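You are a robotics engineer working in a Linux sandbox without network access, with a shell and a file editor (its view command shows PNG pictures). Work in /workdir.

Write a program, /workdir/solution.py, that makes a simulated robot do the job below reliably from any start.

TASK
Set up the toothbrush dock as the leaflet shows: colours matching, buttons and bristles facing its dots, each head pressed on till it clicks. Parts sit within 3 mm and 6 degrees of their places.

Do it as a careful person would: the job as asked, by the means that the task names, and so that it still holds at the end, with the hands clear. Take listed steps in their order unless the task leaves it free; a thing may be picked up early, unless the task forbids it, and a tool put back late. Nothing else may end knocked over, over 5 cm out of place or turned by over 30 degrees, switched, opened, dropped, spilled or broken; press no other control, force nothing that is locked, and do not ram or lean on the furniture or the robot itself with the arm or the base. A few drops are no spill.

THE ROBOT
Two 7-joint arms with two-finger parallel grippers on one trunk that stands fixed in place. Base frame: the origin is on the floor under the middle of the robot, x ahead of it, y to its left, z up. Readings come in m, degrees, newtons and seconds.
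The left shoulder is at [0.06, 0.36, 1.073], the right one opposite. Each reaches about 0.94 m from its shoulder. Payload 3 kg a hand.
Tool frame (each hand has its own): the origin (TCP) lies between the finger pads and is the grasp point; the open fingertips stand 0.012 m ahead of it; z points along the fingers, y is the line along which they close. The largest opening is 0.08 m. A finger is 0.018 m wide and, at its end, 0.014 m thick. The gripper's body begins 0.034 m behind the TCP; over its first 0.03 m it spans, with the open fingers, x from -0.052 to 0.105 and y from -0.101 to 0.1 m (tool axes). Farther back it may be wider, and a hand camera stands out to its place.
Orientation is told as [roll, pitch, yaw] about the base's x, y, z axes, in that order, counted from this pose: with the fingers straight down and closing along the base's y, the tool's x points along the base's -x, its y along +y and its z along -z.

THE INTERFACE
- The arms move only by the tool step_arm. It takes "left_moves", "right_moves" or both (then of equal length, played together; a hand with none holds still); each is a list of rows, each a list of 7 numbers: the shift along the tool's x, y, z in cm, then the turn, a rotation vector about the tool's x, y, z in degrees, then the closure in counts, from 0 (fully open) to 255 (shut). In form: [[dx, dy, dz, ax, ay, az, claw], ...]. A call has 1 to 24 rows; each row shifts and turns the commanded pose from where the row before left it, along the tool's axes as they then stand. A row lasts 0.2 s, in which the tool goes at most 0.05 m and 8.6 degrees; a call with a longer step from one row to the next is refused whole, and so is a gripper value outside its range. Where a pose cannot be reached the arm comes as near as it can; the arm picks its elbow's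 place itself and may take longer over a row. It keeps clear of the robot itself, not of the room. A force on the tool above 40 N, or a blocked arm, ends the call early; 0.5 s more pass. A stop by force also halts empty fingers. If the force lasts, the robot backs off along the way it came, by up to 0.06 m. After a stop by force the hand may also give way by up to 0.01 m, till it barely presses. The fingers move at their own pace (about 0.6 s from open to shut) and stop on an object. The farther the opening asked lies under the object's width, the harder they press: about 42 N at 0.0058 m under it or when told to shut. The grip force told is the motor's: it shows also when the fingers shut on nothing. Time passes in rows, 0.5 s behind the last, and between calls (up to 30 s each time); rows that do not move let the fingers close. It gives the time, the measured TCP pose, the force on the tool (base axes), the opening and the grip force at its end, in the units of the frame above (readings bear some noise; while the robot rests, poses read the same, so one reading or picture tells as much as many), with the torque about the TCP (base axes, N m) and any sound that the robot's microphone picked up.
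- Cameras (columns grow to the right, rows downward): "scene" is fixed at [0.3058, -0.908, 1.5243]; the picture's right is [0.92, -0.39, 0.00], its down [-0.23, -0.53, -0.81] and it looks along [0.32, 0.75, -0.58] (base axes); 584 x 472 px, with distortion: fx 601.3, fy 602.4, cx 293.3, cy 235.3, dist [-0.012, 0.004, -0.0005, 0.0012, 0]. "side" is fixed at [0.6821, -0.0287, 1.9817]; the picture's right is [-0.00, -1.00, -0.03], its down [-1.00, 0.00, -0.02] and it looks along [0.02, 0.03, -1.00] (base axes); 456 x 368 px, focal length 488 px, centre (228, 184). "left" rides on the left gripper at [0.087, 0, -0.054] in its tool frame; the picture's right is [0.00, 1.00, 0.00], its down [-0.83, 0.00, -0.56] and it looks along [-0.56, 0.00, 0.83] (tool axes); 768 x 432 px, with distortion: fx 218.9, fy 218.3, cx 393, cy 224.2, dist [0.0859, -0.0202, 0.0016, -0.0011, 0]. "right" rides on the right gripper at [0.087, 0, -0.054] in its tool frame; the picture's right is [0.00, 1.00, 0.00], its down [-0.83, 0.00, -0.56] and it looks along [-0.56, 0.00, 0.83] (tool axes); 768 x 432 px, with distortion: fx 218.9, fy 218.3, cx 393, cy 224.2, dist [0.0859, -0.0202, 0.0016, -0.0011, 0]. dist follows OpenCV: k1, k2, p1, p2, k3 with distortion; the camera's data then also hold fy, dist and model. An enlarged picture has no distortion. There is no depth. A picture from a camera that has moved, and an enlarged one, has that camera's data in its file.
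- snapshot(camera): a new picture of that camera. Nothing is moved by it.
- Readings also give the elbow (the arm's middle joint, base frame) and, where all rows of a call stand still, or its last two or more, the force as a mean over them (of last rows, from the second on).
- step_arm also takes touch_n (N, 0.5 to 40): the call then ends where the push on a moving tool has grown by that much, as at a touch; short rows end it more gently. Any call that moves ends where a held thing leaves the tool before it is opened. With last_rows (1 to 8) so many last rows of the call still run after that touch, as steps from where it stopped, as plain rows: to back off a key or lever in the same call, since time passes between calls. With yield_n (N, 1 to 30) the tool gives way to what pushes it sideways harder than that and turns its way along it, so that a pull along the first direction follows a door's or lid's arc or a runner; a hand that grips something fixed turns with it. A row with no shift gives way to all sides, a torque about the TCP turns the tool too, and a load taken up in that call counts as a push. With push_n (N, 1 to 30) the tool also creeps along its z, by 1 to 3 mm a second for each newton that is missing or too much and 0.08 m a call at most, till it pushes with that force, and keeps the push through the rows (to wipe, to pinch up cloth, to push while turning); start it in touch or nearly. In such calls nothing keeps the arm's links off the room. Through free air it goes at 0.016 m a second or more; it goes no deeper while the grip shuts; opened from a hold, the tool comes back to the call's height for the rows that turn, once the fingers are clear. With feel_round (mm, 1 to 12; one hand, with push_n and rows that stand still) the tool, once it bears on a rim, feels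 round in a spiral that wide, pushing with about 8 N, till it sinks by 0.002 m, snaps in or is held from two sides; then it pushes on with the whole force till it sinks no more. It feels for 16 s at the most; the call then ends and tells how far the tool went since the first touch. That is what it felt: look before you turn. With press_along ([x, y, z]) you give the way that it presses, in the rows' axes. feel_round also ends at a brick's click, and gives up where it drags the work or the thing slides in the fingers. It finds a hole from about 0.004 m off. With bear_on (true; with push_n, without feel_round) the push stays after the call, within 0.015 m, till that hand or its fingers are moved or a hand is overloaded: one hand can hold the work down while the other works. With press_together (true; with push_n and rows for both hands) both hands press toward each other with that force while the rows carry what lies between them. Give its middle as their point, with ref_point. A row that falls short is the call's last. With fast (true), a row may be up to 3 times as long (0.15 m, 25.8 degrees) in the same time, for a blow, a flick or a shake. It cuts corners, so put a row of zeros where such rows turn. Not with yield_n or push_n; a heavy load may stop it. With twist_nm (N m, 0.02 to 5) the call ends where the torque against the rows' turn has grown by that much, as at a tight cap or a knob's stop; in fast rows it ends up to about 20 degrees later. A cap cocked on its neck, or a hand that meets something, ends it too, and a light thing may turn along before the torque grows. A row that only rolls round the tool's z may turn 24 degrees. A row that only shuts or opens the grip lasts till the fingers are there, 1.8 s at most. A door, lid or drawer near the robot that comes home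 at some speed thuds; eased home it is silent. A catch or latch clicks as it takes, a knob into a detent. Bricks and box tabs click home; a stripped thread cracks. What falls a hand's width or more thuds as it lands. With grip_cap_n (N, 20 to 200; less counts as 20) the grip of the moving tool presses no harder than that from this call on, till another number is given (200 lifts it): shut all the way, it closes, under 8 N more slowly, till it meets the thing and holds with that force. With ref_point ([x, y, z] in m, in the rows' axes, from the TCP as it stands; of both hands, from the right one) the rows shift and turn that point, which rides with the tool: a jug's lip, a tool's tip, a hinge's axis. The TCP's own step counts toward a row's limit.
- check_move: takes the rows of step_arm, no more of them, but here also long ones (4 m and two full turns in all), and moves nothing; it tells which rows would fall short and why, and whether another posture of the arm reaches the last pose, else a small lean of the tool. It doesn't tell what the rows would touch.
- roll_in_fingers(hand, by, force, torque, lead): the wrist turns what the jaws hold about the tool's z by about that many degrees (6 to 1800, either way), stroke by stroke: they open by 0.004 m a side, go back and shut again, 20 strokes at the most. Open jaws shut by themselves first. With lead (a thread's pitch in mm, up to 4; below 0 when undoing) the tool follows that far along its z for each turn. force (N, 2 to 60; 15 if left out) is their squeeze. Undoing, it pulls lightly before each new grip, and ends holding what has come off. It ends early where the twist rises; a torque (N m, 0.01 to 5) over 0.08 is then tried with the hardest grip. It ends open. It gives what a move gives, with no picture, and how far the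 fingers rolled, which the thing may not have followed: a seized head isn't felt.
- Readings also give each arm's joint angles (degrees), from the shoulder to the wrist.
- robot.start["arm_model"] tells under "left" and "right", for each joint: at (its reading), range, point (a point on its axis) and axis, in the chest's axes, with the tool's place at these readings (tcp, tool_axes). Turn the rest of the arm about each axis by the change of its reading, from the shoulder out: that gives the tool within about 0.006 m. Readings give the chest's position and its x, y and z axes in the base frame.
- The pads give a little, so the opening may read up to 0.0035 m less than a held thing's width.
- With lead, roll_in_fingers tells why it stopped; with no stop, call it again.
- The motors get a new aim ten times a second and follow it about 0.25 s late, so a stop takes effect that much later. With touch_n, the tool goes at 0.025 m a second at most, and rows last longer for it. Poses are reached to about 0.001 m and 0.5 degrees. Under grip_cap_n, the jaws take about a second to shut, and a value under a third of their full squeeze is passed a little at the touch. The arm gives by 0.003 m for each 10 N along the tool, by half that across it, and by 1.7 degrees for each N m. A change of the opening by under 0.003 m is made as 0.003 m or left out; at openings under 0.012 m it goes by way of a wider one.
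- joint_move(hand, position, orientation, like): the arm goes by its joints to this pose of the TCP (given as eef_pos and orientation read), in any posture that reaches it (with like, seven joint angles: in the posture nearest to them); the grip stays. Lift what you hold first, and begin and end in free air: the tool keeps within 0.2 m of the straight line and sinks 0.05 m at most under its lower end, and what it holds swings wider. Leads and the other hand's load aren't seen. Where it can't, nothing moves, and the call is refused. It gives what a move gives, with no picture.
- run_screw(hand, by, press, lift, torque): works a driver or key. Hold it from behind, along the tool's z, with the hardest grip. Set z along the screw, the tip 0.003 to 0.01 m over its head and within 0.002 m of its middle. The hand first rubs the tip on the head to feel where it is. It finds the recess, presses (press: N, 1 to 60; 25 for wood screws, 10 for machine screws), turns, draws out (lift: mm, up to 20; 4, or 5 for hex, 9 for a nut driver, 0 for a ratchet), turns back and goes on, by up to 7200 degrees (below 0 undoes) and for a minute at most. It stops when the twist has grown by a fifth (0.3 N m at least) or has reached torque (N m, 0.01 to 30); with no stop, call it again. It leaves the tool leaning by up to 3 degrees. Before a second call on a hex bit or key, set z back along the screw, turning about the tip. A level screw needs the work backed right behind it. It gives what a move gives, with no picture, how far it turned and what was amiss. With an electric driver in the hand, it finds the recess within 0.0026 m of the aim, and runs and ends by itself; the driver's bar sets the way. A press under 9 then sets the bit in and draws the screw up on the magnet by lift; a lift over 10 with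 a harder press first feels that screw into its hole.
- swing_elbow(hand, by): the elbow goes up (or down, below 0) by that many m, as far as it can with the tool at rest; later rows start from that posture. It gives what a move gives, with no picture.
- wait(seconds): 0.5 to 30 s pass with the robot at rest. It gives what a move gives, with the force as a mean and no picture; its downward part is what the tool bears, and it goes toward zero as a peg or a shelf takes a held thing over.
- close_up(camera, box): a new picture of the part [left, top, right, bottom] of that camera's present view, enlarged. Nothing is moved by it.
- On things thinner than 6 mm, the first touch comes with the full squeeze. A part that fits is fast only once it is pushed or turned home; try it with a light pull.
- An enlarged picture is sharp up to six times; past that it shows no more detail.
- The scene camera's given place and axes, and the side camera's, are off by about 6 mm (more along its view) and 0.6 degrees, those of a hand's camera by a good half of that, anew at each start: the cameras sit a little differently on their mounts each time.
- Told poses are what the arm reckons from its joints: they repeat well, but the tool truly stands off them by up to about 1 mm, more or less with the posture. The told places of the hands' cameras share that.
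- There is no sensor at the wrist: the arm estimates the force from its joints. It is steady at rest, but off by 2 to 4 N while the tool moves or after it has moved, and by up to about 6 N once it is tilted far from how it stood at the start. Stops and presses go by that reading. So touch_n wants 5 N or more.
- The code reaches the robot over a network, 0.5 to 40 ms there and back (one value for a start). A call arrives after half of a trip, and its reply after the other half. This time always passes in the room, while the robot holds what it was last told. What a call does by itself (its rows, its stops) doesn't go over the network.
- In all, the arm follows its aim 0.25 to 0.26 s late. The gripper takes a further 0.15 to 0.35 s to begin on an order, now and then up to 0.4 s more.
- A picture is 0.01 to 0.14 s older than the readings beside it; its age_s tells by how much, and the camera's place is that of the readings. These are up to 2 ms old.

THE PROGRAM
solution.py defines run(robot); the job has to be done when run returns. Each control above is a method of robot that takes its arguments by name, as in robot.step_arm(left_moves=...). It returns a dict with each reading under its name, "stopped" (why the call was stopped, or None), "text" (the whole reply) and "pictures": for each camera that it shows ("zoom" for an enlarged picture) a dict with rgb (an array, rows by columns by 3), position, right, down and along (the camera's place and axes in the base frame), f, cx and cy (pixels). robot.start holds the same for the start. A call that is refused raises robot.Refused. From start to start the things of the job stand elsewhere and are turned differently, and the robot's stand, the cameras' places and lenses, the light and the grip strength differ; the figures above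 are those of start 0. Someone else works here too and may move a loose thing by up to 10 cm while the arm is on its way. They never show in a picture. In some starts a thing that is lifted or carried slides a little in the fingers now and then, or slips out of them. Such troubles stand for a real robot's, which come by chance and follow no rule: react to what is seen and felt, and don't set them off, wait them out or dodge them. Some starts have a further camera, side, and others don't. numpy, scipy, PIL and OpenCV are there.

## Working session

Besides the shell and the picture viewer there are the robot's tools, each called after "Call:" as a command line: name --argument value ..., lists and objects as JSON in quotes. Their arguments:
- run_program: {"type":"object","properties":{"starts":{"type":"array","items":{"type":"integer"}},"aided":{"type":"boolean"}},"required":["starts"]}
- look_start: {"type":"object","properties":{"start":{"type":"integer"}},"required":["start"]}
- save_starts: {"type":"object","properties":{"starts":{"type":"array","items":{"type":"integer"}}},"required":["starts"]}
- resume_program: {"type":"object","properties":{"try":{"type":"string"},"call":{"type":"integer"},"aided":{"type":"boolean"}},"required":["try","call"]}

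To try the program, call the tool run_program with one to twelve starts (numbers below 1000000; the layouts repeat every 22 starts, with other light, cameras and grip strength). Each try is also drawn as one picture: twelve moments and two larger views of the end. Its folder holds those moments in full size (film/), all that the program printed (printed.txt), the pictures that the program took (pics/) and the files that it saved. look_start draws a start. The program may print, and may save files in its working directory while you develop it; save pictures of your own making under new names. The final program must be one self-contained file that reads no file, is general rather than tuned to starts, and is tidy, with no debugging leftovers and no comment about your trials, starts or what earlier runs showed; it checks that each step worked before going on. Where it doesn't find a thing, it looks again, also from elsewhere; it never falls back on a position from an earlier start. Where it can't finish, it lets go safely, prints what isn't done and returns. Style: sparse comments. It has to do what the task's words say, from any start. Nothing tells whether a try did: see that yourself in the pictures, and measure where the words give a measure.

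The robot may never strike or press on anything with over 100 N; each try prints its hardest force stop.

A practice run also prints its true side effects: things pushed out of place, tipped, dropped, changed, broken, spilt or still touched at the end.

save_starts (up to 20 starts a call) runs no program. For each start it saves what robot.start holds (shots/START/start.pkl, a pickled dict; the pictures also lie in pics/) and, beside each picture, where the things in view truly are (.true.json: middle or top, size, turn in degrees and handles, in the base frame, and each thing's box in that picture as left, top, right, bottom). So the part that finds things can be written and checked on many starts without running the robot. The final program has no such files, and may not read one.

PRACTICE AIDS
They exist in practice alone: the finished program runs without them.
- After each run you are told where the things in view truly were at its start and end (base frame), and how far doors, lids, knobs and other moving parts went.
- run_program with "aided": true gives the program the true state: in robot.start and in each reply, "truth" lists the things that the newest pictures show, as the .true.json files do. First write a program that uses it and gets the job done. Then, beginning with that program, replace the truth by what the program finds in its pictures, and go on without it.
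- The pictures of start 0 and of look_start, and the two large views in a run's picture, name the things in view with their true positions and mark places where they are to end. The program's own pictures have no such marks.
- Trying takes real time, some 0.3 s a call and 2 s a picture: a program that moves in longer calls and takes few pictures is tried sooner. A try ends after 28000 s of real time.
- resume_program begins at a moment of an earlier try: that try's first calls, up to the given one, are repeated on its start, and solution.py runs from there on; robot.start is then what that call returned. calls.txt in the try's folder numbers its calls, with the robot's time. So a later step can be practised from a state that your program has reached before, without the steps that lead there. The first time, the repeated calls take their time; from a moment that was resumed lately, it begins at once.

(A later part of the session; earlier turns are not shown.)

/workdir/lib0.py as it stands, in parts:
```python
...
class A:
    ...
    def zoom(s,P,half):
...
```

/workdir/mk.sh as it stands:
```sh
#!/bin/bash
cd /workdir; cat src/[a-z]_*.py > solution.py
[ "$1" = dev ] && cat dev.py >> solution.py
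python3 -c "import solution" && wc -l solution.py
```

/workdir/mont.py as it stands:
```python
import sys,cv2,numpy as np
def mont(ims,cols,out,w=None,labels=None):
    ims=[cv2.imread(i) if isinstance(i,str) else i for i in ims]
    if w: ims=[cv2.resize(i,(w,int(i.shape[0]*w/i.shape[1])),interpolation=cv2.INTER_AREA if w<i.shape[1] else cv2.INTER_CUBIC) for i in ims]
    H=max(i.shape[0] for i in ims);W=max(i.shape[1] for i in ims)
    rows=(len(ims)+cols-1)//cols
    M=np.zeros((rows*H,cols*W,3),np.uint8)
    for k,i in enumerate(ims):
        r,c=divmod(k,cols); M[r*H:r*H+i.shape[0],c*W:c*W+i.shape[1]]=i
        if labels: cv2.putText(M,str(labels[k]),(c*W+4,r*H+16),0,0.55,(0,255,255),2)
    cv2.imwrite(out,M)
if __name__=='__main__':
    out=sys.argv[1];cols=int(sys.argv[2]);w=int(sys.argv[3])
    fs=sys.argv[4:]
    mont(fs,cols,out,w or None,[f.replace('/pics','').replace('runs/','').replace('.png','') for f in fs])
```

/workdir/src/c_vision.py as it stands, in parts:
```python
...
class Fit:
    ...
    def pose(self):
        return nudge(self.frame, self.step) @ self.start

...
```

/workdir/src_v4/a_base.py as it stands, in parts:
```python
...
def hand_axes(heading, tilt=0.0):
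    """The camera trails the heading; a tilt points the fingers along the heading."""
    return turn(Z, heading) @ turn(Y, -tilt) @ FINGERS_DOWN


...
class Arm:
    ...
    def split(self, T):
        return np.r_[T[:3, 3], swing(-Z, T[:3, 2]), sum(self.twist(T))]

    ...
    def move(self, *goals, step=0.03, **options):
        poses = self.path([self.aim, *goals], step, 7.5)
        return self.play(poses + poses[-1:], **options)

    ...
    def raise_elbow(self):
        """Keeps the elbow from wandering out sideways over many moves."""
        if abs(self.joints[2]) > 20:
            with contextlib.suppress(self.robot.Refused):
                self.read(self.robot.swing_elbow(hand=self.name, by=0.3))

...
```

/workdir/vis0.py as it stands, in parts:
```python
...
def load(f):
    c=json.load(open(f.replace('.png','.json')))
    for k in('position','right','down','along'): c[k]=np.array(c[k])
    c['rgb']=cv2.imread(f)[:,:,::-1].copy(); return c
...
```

View /workdir/runs/032_start2205/film.png

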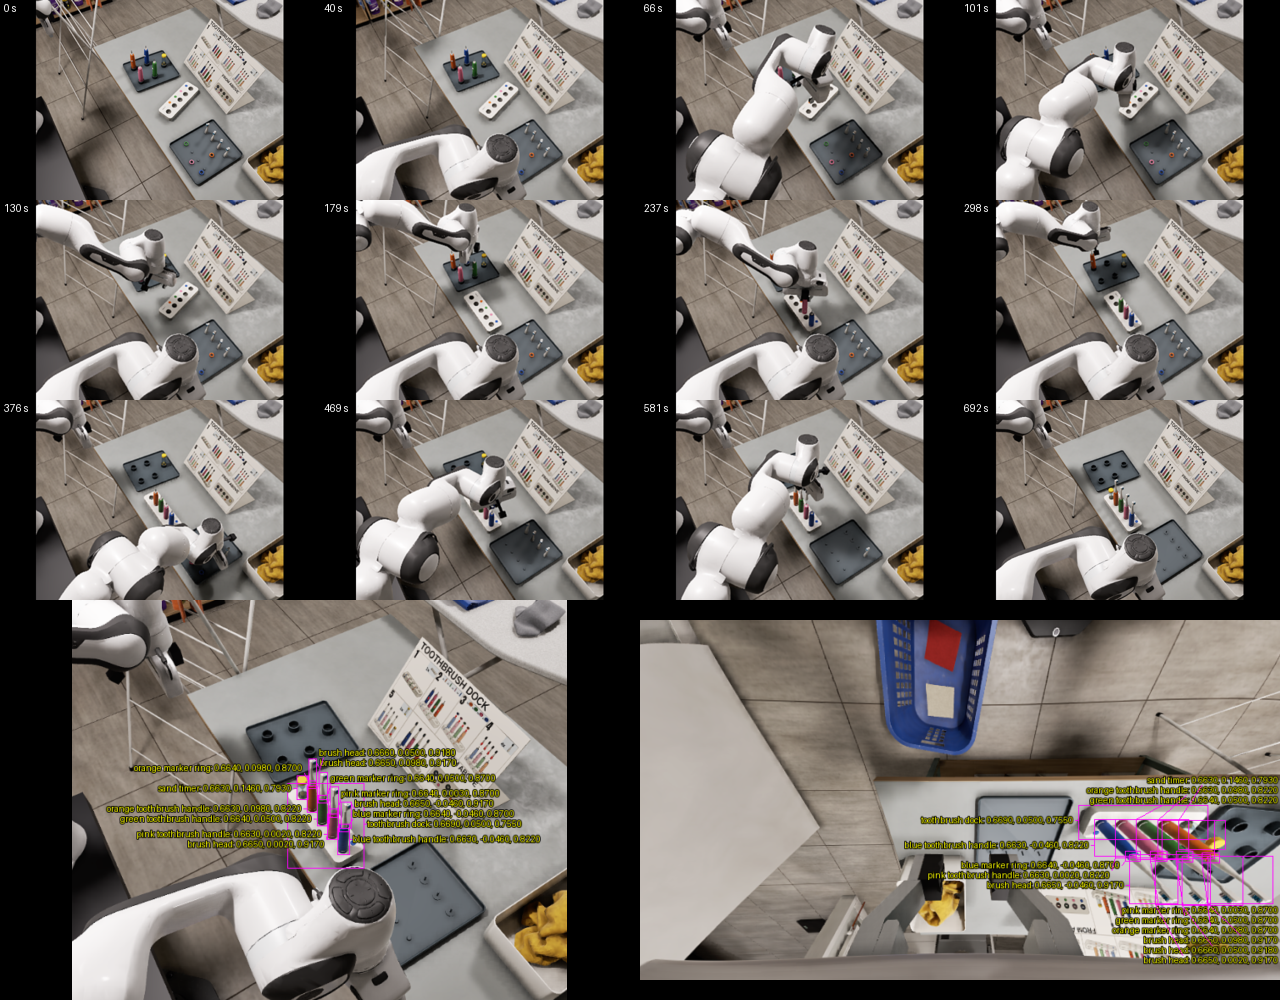

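View /workdir/runs/032_start2220/film.png

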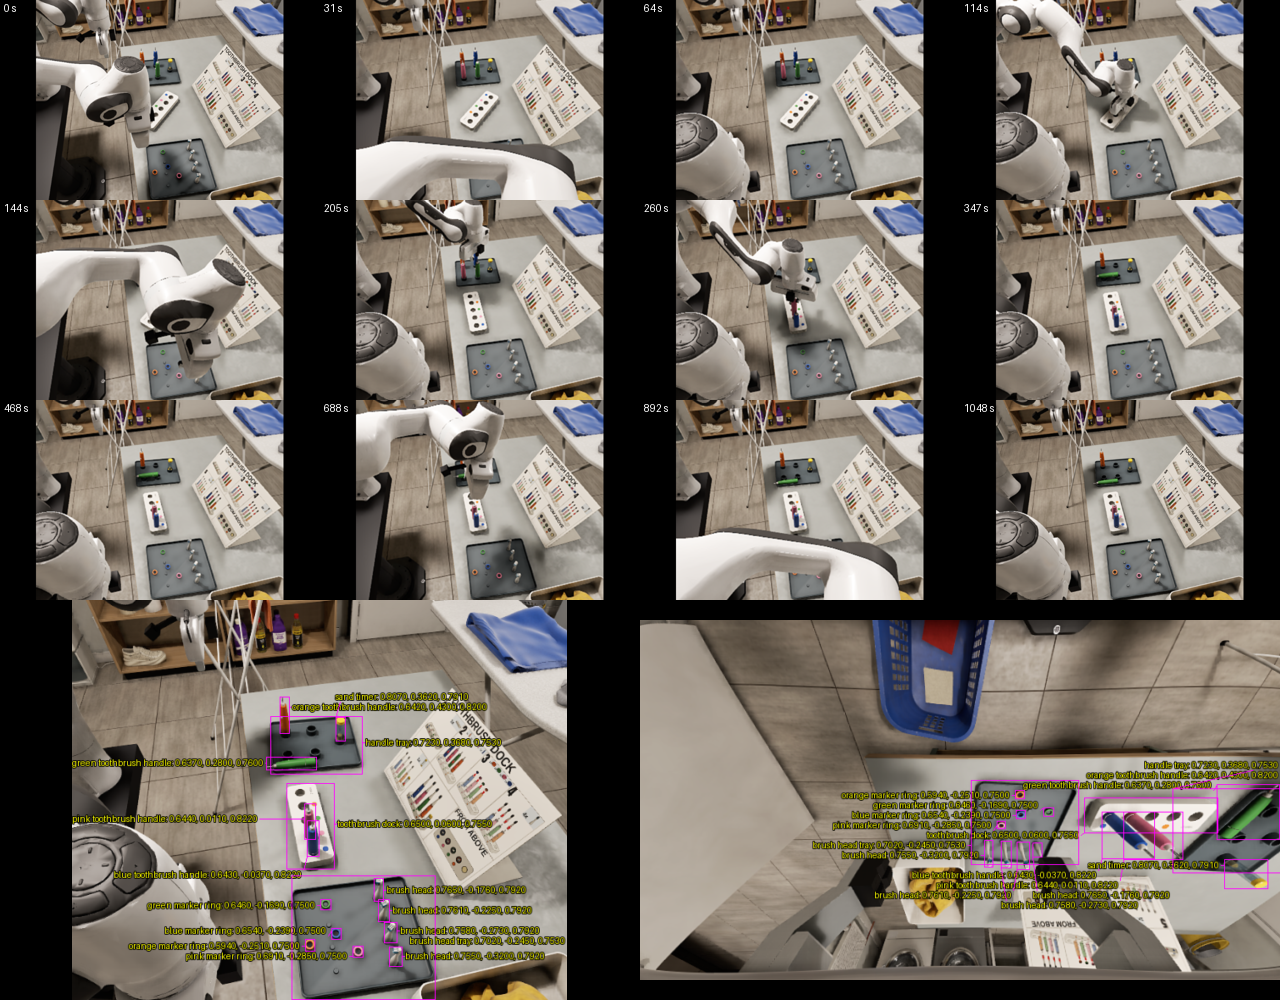

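```bash
cd /workdir && cat runs/032_start2205/printed.txt; head -50 runs/032_start2205/calls.txt | tr '\n' ';'; tail -1 runs/032_start2205/calls.txt; ls runs/032_start2205/film; cat runs/032_start2220/printed.txt; tail -1 runs/032_start2220/calls.txt; ls runs | awk -F'start' '{ if ($2%22==5) print $0}'
```

```text
The dock is set up.
1 0.1 s snapshot;2 0.1 s snapshot;3 1.9 s step_arm;4 2.8 s step_arm;5 7.9 s step_arm;6 8.9 s step_arm;7 15.4 s step_arm;8 16.4 s step_arm;9 17.6 s step_arm;10 18.6 s step_arm;11 35.0 s step_arm;12 37.8 s step_arm;13 39.5 s step_arm;14 40.2 s step_arm;15 45.4 s step_arm;16 45.4 s close_up;17 48.3 s step_arm;18 49.1 s swing_elbow;19 49.1 s close_up;20 52.5 s step_arm;21 53.6 s swing_elbow;22 53.6 s close_up;23 58.5 s step_arm;24 60.3 s step_arm;25 61.0 s step_arm;26 65.5 s step_arm;27 66.7 s swing_elbow;28 66.7 s close_up;29 70.5 s step_arm;30 70.5 s close_up;31 74.2 s step_arm;32 74.2 s close_up;33 83.7 s step_arm;34 85.2 s step_arm;35 85.2 s close_up;36 88.2 s step_arm;37 88.2 s close_up;38 93.5 s step_arm;39 94.4 s step_arm;40 95.5 s swing_elbow;41 95.5 s close_up;42 100.9 s step_arm;43 102.4 s step_arm;44 102.4 s close_up;45 108.2 s step_arm;46 109.3 s swing_elbow;47 114.0 s step_arm;48 114.0 s close_up;49 117.0 s step_arm;50 117.0 s close_up;402 692.4 s step_arm
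00_0s.png
01_40s.png
02_66s.png
03_101s.png
04_130s.png
05_179s.png
06_237s.png
07_298s.png
08_376s.png
09_469s.png
10_581s.png
11_692s.png
Trouble: the dock slipped out.
Trouble: the green handle slipped out.
Trouble: the green handle is not where it was.
Trouble: the green handle was not gripped.
Trouble: the green handle was not gripped.
Trouble: there is no way to take the green handle.
Trouble: there is no way to take the green handle.
Trouble: there is no way to take the green handle.
Stopped: giving up.
Not done: handle at hole 3, handle at hole 4, ring at hole 4, ring at hole 3, ring at hole 2, ring at hole 1, head at hole 4, head at hole 3, head at hole 2, head at hole 1, timer at hole 5.
324 1048.2 s step_arm
011_start5
015_start5
020_start27
026_start27
028_start115
032_start2205
```

Call:
save_starts --starts '[2205]'

```text
shots/2205: start.pkl, pics/000_scene.true.json, pics/000_right.true.json, pics/000_left.true.json, pics/000_side.true.json
```

```bash
cd /workdir && ls shots | tr '\n' ' '; python3 - <<'E'
import pickle,glob,numpy as np
rows=[]
for f in glob.glob('shots/*/start.pkl'):
    s=pickle.load(open(f,'rb')); n=int(f.split('/')[1])
    rows.append((s['left_eef_pos'][1],n,n%22,s['left_eef_pos'],s['left_orientation'],s['right_eef_pos'],list(s['pictures'])))
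for r in sorted(rows)[::-1][:40]: print(r[1:])
print(len(rows))
E
```

```text
0 1 10 104 11 12 13 14 15 16 17 18 19 2 2205 3 4 45 46 5 50 51 54 55 6 60 63 67 68 7 72 73 76 78 8 82 85 89 9 94 95 (76, 10, [0.512, 0.8314, 1.0059], [0.0, 0.0, 0.0], [0.6421, -0.2649, 1.0008], ['scene', 'right', 'left', 'side'])
(19, 19, [0.5231, 0.8208, 1.0343], [0.0, 0.0, 0.0], [0.5154, -0.2379, 1.0947], ['scene', 'right', 'left', 'side'])
(78, 12, [0.5272, 0.8164, 1.043], [0.1, 0.0, -0.1], [0.4641, -0.7199, 0.9949], ['scene', 'right', 'left', 'side'])
(2, 2, [0.5374, 0.8057, 1.0552], [0.0, 0.0, 0.0], [0.5061, -0.2685, 0.9897], ['scene', 'right', 'left', 'side'])
(46, 2, [0.5374, 0.8053, 1.0621], [0.0, 0.0, 0.0], [0.5767, -0.3014, 1.0914], ['scene', 'right', 'left', 'side'])
(82, 16, [0.5431, 0.7997, 1.0068], [0.0, 0.0, 0.1], [0.6207, -0.2663, 1.0291], ['scene', 'right', 'left', 'side'])
(16, 16, [0.5432, 0.7995, 0.991], [-0.1, -0.1, 0.0], [0.594, -0.2739, 1.0165], ['scene', 'right', 'left', 'side'])
(7, 7, [0.557, 0.7836, 0.9956], [0.0, 0.0, 0.0], [0.5415, -0.2797, 1.015], ['scene', 'right', 'left', 'side'])
(72, 6, [0.447, 0.7383, 1.0072], [0.1, 0.0, 0.0], [0.5755, -0.2433, 1.0594], ['scene', 'right', 'left', 'side'])
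(94, 6, [0.4475, 0.7374, 1.0455], [0.0, 0.0, 0.0], [0.625, -0.2586, 1.0317], ['scene', 'right', 'left', 'side'])
(73, 7, [0.4721, 0.7109, 1.0125], [0.0, 0.0, 0.0], [0.5857, -0.2466, 0.9889], ['scene', 'right', 'left', 'side'])
(2205, 5, [0.3473, 0.6657, 0.9967], [0.0, 0.0, 0.0], [0.3852, -0.6255, 0.9967], ['scene', 'right', 'left', 'side'])
(1, 1, [0.5136, 0.6552, 1.0052], [0.0, 0.0, 0.0], [0.5168, -0.3323, 1.0973], ['scene', 'right', 'left', 'side'])
(10, 10, [0.5873, 0.3509, 1.089], [0.0, 0.1, -0.1], [0.669, -0.1953, 1.09], ['scene', 'right', 'left', 'side'])
(63, 19, [0.6074, 0.3159, 1.0349], [0.0, -0.1, 0.0], [0.5364, -0.1821, 1.0451], ['scene', 'right', 'left', 'side'])
(5, 5, [0.5321, 0.2947, 1.093], [0.0, 0.0, 0.0], [0.6706, -0.1914, 1.0512], ['scene', 'right', 'left', 'side'])
(15, 15, [0.6261, 0.2892, 1.0904], [0.0, 0.0, 0.0], [0.3731, -0.6404, 1.0103], ['scene', 'right', 'left', 'side'])
(50, 6, [0.5515, 0.2735, 1.0663], [0.0, 0.0, 0.0], [0.5538, -0.1849, 1.0464], ['scene', 'right', 'left', 'side'])
(95, 7, [0.5864, 0.2458, 1.0106], [0.0, 0.0, -0.1], [0.6249, -0.2803, 1.0304], ['scene', 'right', 'left', 'side'])
(68, 2, [0.6359, 0.245, 1.0318], [0.0, 0.1, 0.0], [0.6242, -0.309, 1.048], ['scene', 'right', 'left', 'side'])
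(4, 4, [0.5949, 0.2409, 1.0953], [0.0, 0.0, 0.0], [0.6125, -0.2875, 1.0699], ['scene', 'right', 'left', 'side'])
(60, 16, [0.5721, 0.2401, 1.0776], [0.0, 0.0, 0.0], [0.5012, -0.1826, 1.0843], ['scene', 'right', 'left', 'side'])
(104, 16, [0.6042, 0.237, 1.0266], [0.0, 0.0, 0.0], [0.4511, -0.734, 1.0077], ['scene', 'right', 'left', 'side'])
(8, 8, [0.6166, 0.2352, 1.0782], [0.0, 0.1, -0.1], [0.4865, -0.2253, 1.0705], ['scene', 'right', 'left', 'side'])
(6, 6, [0.5671, 0.2304, 1.0219], [0.0, -0.1, -0.1], [0.572, -0.2938, 1.0363], ['scene', 'right', 'left', 'side'])
(51, 7, [0.5529, 0.2182, 1.0609], [0.0, 0.0, -0.1], [0.5249, -0.3145, 1.0435], ['scene', 'right', 'left', 'side'])
(11, 11, [0.6255, 0.2178, 1.0393], [0.0, 0.0, -0.1], [0.5206, -0.3841, 0.9918], ['scene', 'right', 'left', 'side'])
(3, 3, [0.6129, 0.2167, 0.9977], [0.0, 0.0, -0.1], [0.5499, -0.2067, 1.0779], ['scene', 'right', 'left', 'side'])
(12, 12, [0.4877, 0.216, 1.0549], [0.0, 0.0, 0.0], [0.547, -0.2545, 1.0696], ['scene', 'right', 'left', 'side'])
(85, 19, [0.5924, 0.2159, 1.0293], [0.0, 0.0, 0.0], [0.3768, -0.6362, 0.9975], ['scene', 'right', 'left', 'side'])
(67, 1, [0.6487, 0.2152, 1.0026], [0.0, 0.0, 0.0], [0.5272, -0.2992, 1.0362], ['scene', 'right', 'left', 'side'])
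(54, 10, [0.544, 0.2096, 1.0763], [0.0, 0.0, -0.1], [0.3825, -0.6285, 1.0114], ['scene', 'right', 'left', 'side'])
(0, 0, [0.5292, 0.2006, 1.0744], [0.0, 0.0, 0.0], [0.373, -0.6398, 1.0403], ['scene', 'right', 'left', 'side'])
(55, 11, [0.5603, 0.1947, 1.0075], [0.0, 0.0, 0.0], [0.5477, -0.3569, 1.0722], ['scene', 'right', 'left', 'side'])
(13, 13, [0.6669, 0.1667, 1.0847], [0.2, 0.0, 0.0], [0.3236, -0.6874, 1.0356], ['scene', 'right', 'left', 'side'])
(18, 18, [0.6063, 0.1587, 1.0237], [0.0, 0.0, 0.0], [0.4814, -0.2931, 1.0615], ['scene', 'right', 'left', 'side'])
(89, 1, [0.6543, 0.1418, 1.0492], [0.0, 0.1, -0.1], [0.4297, -0.2986, 1.0485], ['scene', 'right', 'left', 'side'])
(9, 9, [0.6675, 0.1403, 1.084], [-0.1, 0.1, 0.0], [0.5158, -0.3261, 1.016], ['scene', 'right', 'left', 'side'])
(45, 1, [0.6233, 0.1286, 1.0093], [0.0, 0.0, 0.0], [0.5025, -0.37, 1.0502], ['scene', 'right', 'left', 'side'])
(17, 17, [0.6478, 0.1265, 1.0209], [0.0, 0.0, 0.0], [0.5285, -0.4077, 1.0658], ['scene', 'right', 'left', 'side'])
41
```

```bash
cd /workdir && python3 mont.py /tmp/m.png 2 768 shots/2205/pics/000_left.png shots/2205/pics/000_scene.png shots/73/pics/000_left.png shots/72/pics/000_left.png shots/76/pics/000_left.png shots/1/pics/000_left.png; cat > solution.py <<'E'
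def run(robot):
    s=robot.start
    print(s['left_eef_pos'], s['left_force'], s['left_elbow'], s['left_joint angles'], s['stopped'])
    robot.snapshot(camera='left'); robot.snapshot(camera='scene'); robot.snapshot(camera='right')
E
```

```text
(no output)
```

View /tmp/m.png

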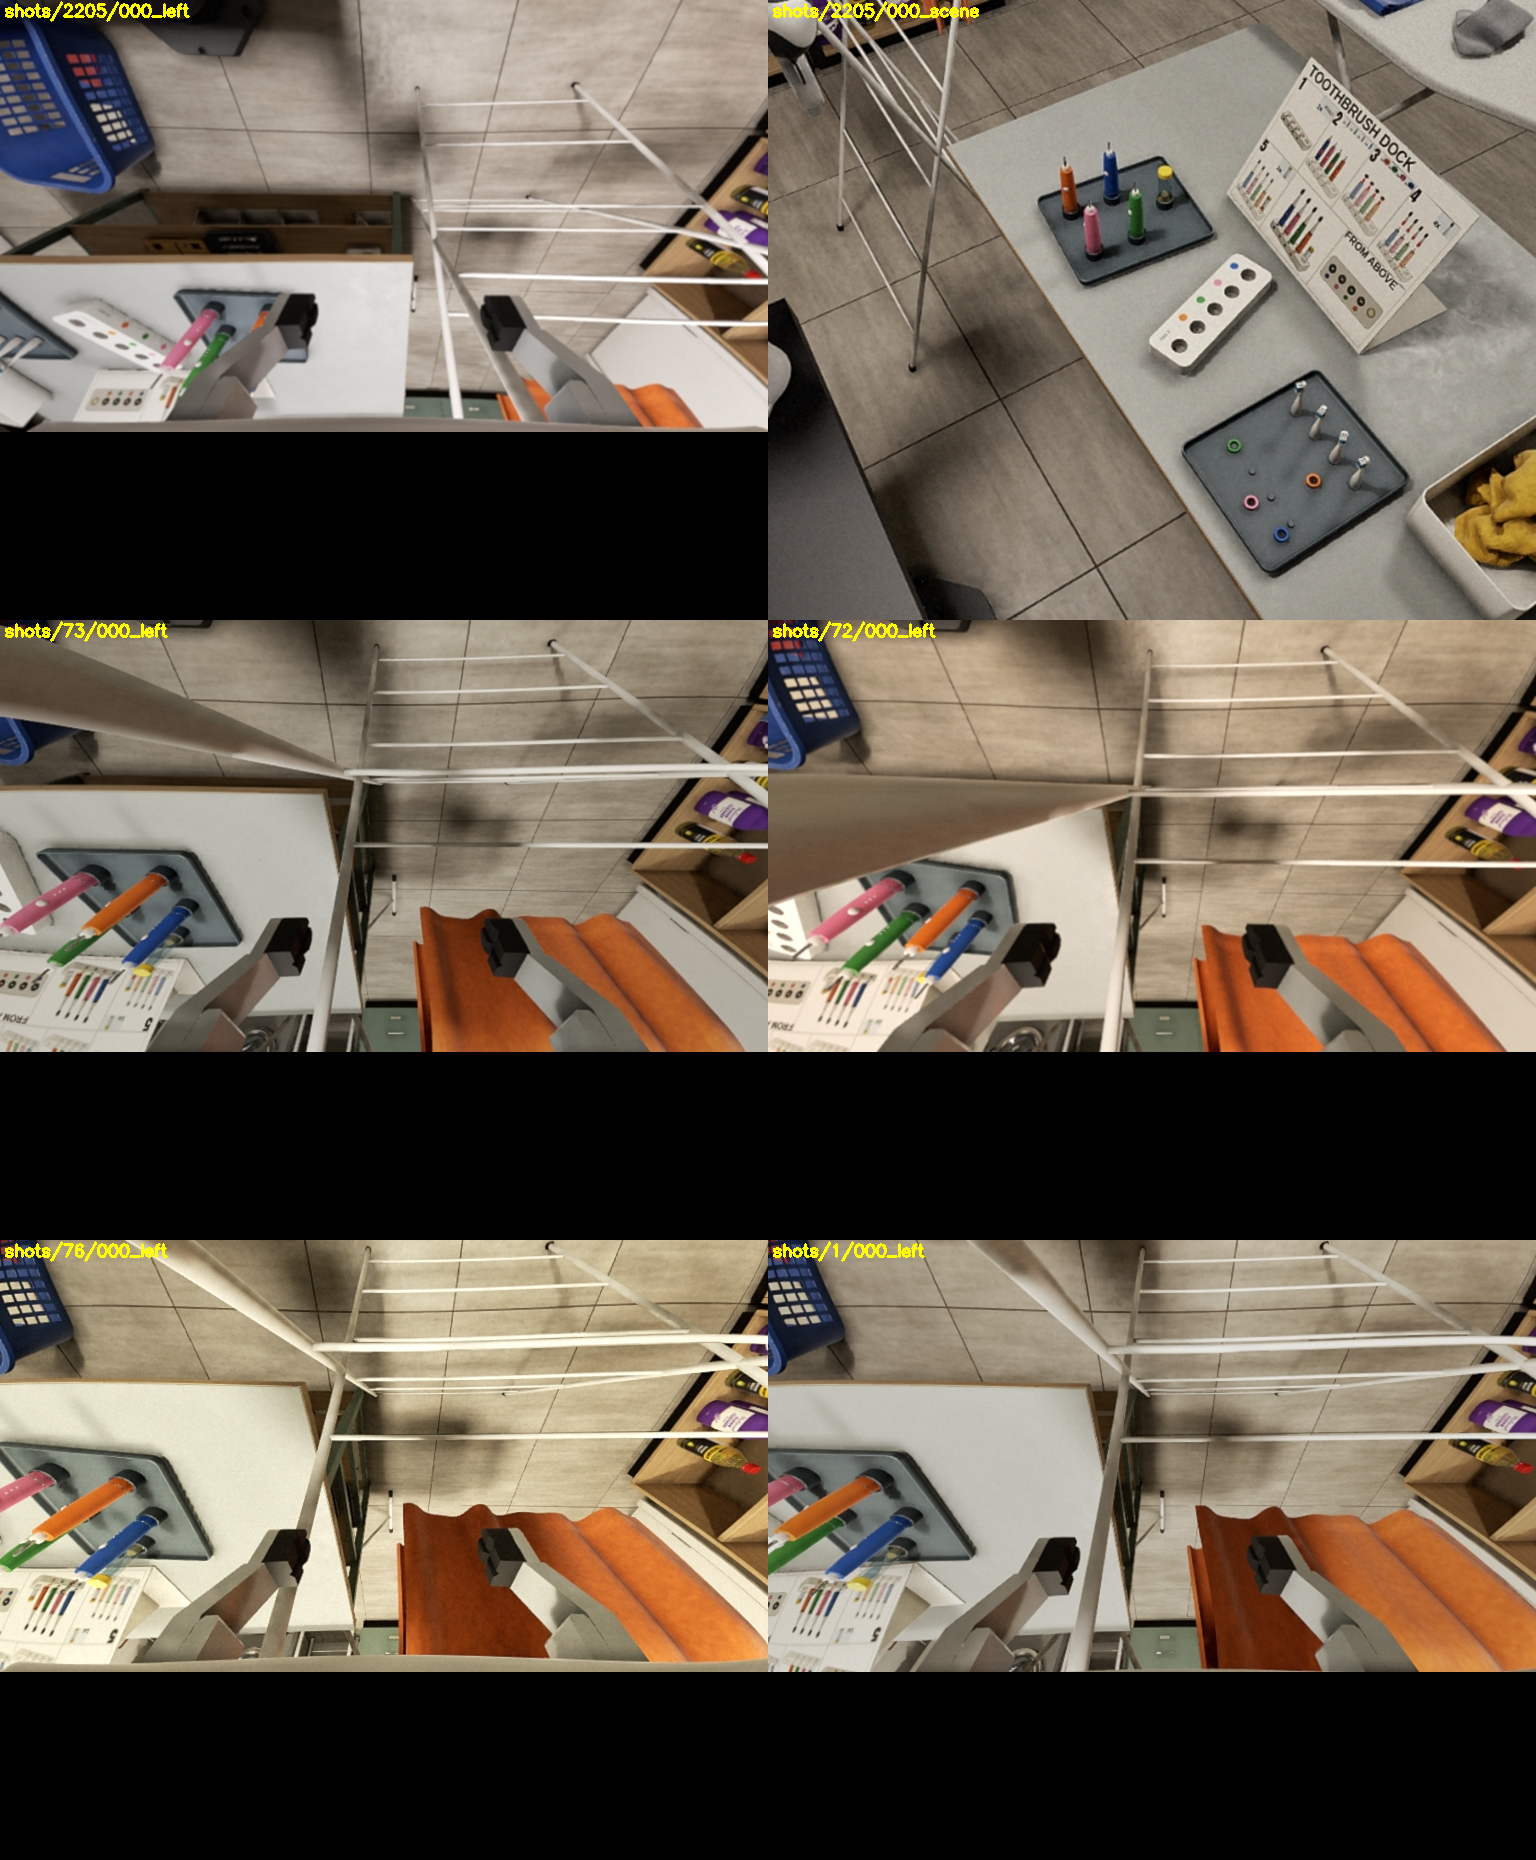

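```bash
cd /workdir && ./mk.sh && cat >> solution.py <<'E'

def run(robot):
    job = Job(robot); a = job.arms[0]
    for p, h, t in (((0.5,0.15,1.12),0,0), ((0.45,0.15,1.12),-90,-40), ((0.62,0.15,1.12),-90,-40), ((0.35,0.15,1.12),-90,-40), ((0.5,0.1,1.2),-90,-55)):
        a.move(pose(p, hand_axes(h,t))); a.raise_elbow()
        robot.close_up(camera='left', box=[130,0,650,431])
    robot.snapshot(camera='side')
E
```

```text
1593 solution.py
```

Call:
run_program --starts '[0]' --aided true

```text
start 0: the program ran to its end; ended at 13 s after 14 calls; force stops 0; side effects: none; picture: runs/035_start0/film.png
truly, at the start (base frame, m): toothbrush dock middle [0.784, 0.01, 0.755], turned -137.0 degrees; blue toothbrush handle middle [0.793, 0.382, 0.82], turned -77.0 degrees; blue marker ring middle [0.724, -0.294, 0.75], turned 139.0 degrees; pink toothbrush handle middle [0.688, 0.292, 0.82], turned -142.0 degrees; pink marker ring middle [0.747, -0.434, 0.744], turned 116.0 degrees; green toothbrush handle middle [0.771, 0.275, 0.82], turned -92.0 degrees; green marker ring middle [0.705, -0.218, 0.75], turned -90.0 degrees; orange toothbrush handle middle [0.71, 0.399, 0.82], turned -52.0 degrees; orange marker ring middle [0.65, -0.355, 0.75], turned -144.0 degrees; sand timer middle [0.865, 0.312, 0.791], turned -102.0 degrees; brush head middle [0.823, -0.218, 0.792], turned -110.0 degrees; brush head middle [0.823, -0.267, 0.792], turned -75.0 degrees; brush head middle [0.823, -0.315, 0.792], turned -55.0 degrees; brush head middle [0.823, -0.362, 0.792], turned -100.0 degrees; handle tray middle [0.782, 0.329, 0.753], turned -102.0 degrees
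truly, at the end (base frame, m): toothbrush dock middle [0.784, 0.01, 0.755], turned -137.0 degrees; blue toothbrush handle middle [0.793, 0.382, 0.82], turned -77.0 degrees; blue marker ring middle [0.724, -0.294, 0.75], turned 139.0 degrees; pink toothbrush handle middle [0.688, 0.292, 0.82], turned -142.0 degrees; pink marker ring middle [0.747, -0.434, 0.744], turned 116.0 degrees; green toothbrush handle middle [0.771, 0.275, 0.82], turned -92.0 degrees; green marker ring middle [0.705, -0.218, 0.75], turned -90.0 degrees; orange toothbrush handle middle [0.71, 0.399, 0.82], turned -52.0 degrees; orange marker ring middle [0.65, -0.355, 0.75], turned -144.0 degrees; sand timer middle [0.865, 0.312, 0.791], turned -102.0 degrees; brush head middle [0.823, -0.218, 0.792], turned -110.0 degrees; brush head middle [0.823, -0.267, 0.792], turned -75.0 degrees; brush head middle [0.823, -0.315, 0.792], turned -55.0 degrees; brush head middle [0.823, -0.362, 0.792], turned -100.0 degrees
```

```bash
cd /workdir && ls runs/035_start0/pics/*.png && python3 -c "
import cv2,glob
for f in sorted(glob.glob('runs/035_start0/pics/*zoom.png')): print(f, cv2.imread(f).shape)" && python3 mont.py /tmp/m.png 2 768 $(ls runs/035_start0/pics/*zoom.png | tail -4)
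```

```text
runs/035_start0/pics/000_left.png
runs/035_start0/pics/000_right.png
runs/035_start0/pics/000_scene.png
runs/035_start0/pics/000_side.png
runs/035_start0/pics/001_left.png
runs/035_start0/pics/002_right.png
runs/035_start0/pics/004_zoom.png
runs/035_start0/pics/007_zoom.png
runs/035_start0/pics/009_zoom.png
runs/035_start0/pics/011_zoom.png
runs/035_start0/pics/015_zoom.png
runs/035_start0/pics/016_side.png
runs/035_start0/pics/004_zoom.png (435, 768, 3)
runs/035_start0/pics/007_zoom.png (435, 768, 3)
runs/035_start0/pics/009_zoom.png (435, 768, 3)
runs/035_start0/pics/011_zoom.png (435, 768, 3)
runs/035_start0/pics/015_zoom.png (435, 768, 3)
```

View /tmp/m.png

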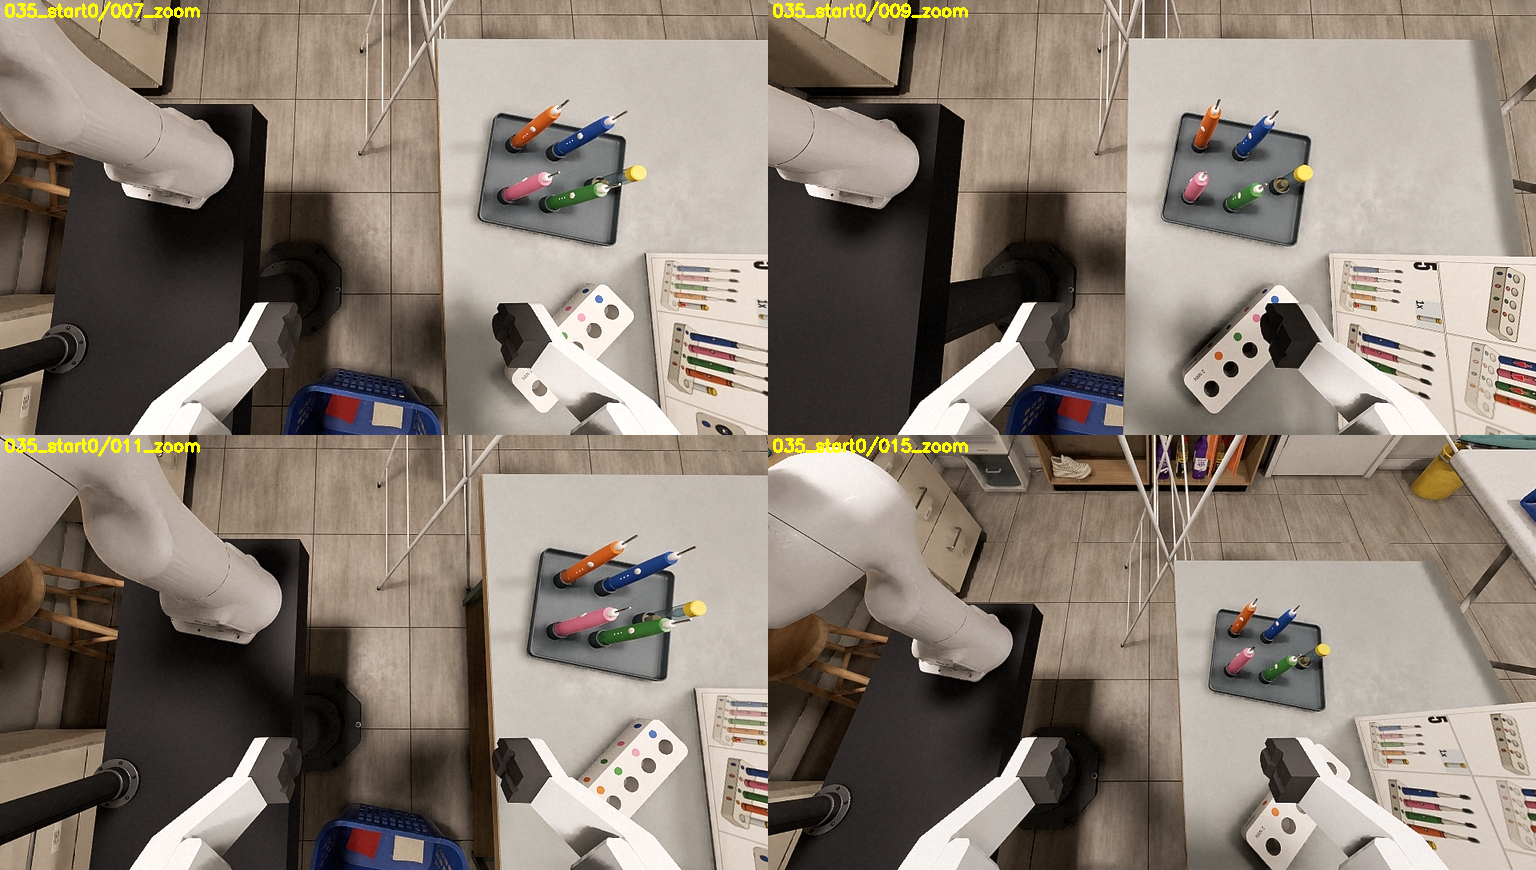

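```bash
cd /workdir && ./mk.sh && cat >> solution.py <<'E'

def run(robot):
    job = Job(robot); a = job.arms[0]
    for p, h, t in (((0.5,0.2,1.1),0,0), ((0.5,0.25,1.1),80,35), ((0.66,0.25,1.1),80,35), ((0.36,0.25,1.1),70,35)):
        a.move(pose(p, hand_axes(h,t))); a.raise_elbow()
        robot.close_up(camera='left', box=[40,0,728,431])
E
```

```text
1593 solution.py
```

Call:
run_program --starts '[0]' --aided true

```text
start 0: the program ran to its end; ended at 13 s after 13 calls; force stops 0; side effects: none; picture: runs/036_start0/film.png
truly, at the start (base frame, m): toothbrush dock middle [0.784, 0.01, 0.755], turned -137.0 degrees; blue toothbrush handle middle [0.793, 0.382, 0.82], turned -77.0 degrees; blue marker ring middle [0.724, -0.294, 0.75], turned 139.0 degrees; pink toothbrush handle middle [0.688, 0.292, 0.82], turned -142.0 degrees; pink marker ring middle [0.747, -0.434, 0.744], turned 116.0 degrees; green toothbrush handle middle [0.771, 0.275, 0.82], turned -92.0 degrees; green marker ring middle [0.705, -0.218, 0.75], turned -90.0 degrees; orange toothbrush handle middle [0.71, 0.399, 0.82], turned -52.0 degrees; orange marker ring middle [0.65, -0.355, 0.75], turned -144.0 degrees; sand timer middle [0.865, 0.312, 0.791], turned -102.0 degrees; brush head middle [0.823, -0.218, 0.792], turned -110.0 degrees; brush head middle [0.823, -0.267, 0.792], turned -75.0 degrees; brush head middle [0.823, -0.315, 0.792], turned -55.0 degrees; brush head middle [0.823, -0.362, 0.792], turned -100.0 degrees; handle tray middle [0.782, 0.329, 0.753], turned -102.0 degrees
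truly, at the end (base frame, m): toothbrush dock middle [0.784, 0.01, 0.755], turned -137.0 degrees; blue toothbrush handle middle [0.793, 0.382, 0.82], turned -77.0 degrees; blue marker ring middle [0.724, -0.294, 0.75], turned 139.0 degrees; pink toothbrush handle middle [0.688, 0.292, 0.82], turned -142.0 degrees; pink marker ring middle [0.747, -0.434, 0.744], turned 116.0 degrees; green toothbrush handle middle [0.771, 0.275, 0.82], turned -92.0 degrees; green marker ring middle [0.705, -0.218, 0.75], turned -90.0 degrees; orange toothbrush handle middle [0.71, 0.399, 0.82], turned -52.0 degrees; orange marker ring middle [0.65, -0.355, 0.75], turned -144.0 degrees; sand timer middle [0.865, 0.312, 0.791], turned -102.0 degrees; brush head middle [0.823, -0.218, 0.792], turned -110.0 degrees; brush head middle [0.823, -0.267, 0.792], turned -75.0 degrees; brush head middle [0.823, -0.315, 0.792], turned -55.0 degrees; brush head middle [0.823, -0.362, 0.792], turned -100.0 degrees
```

```bash
cd /workdir && R=$(ls -d runs/*_start0 | tail -1); ls $R/pics/*zoom.png; python3 mont.py /tmp/m.png 2 768 $(ls $R/pics/*zoom.png | tail -3) $R/pics/000_side.png
```

```text
runs/036_start0/pics/004_zoom.png
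runs/036_start0/pics/008_zoom.png
runs/036_start0/pics/011_zoom.png
runs/036_start0/pics/015_zoom.png
```

View /tmp/m.png

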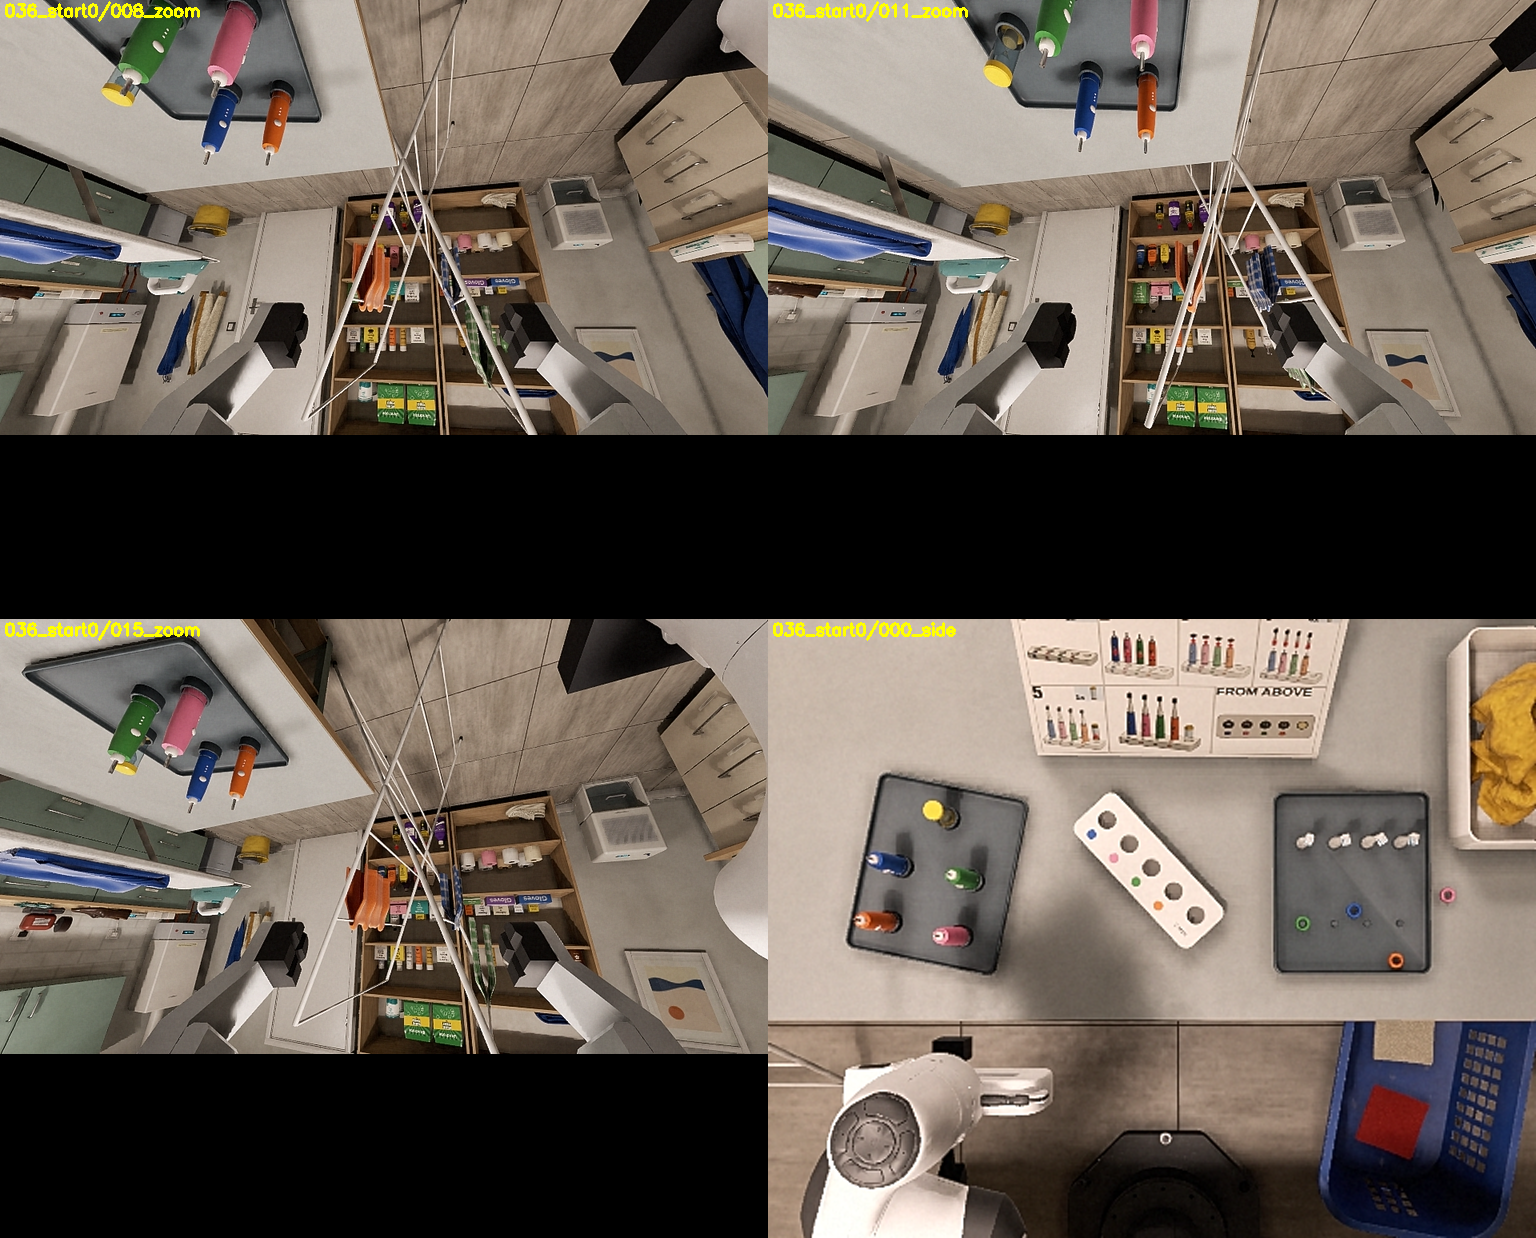

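```bash
cd /workdir && cat > t37.py <<'E'
import json,numpy as np
C=[json.load(open(f'runs/036_start0/pics/{n}_zoom.json')) for n in ('008','011','015')]
def ray(c,p): 
    d=np.array(c['right'])*(p[0]-c['cx'])/c['f']+np.array(c['down'])*(p[1]-c['cy'])/c['f']+np.array(c['along']); return np.array(c['position']),d/np.linalg.norm(d)
def tri(ps):
    A=0;b=0
    for c,p in zip(C,ps):
        if p is None: continue
        o,d=ray(c,p); M=np.eye(3)-np.outer(d,d); A=A+M; b=b+M@o
    return np.linalg.solve(A,b).round(3)
print('cross',tri([(403,157),(465,158),(384,170)]))
print('fartop',tri([(307,417),(381,426),(297,404)]))
print('corner',tri([(395,165),(472,161),(373,170)]))
print('farrung',tri([(352,299),None,(335,298)]))
print('nearrung',tri([(479,305),(545,299),(448,305)]))
print('far side top',tri([(377,363),(391,365),(387,358)]))
y=tri([(403,157),(465,158),(384,170)])[1]
for c,p in ((C[0],(527,433)),(C[2],(492,433)),(C[2],(443,2)),(C[0],(437,75)),(C[2],(419,91))):
    o,d=ray(c,p); print((o+d*(y-o[1])/d[1]).round(3))
E
python3 t37.py; grep -h SURVEY runs/0{26,28,30}*/log.txt | awk '{print $6}' | sort | uniq -c | tr '\n' ' '
```

```text
cross [0.542 0.678 0.705]
fartop [0.76  0.7   1.293]
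corner [0.545 0.608 0.765]
farrung [0.671 0.685 1.058]
nearrung [0.395 0.742 1.07 ]
far side top [0.873 1.614 1.346]
[0.344 0.678 1.285]
[0.334 0.678 1.283]
[0.325 0.678 0.064]
[0.431 0.678 0.402]
[0.427 0.678 0.45 ]
      1 0.512      18 0.514       9 0.516       6 0.562      30 0.564 
```

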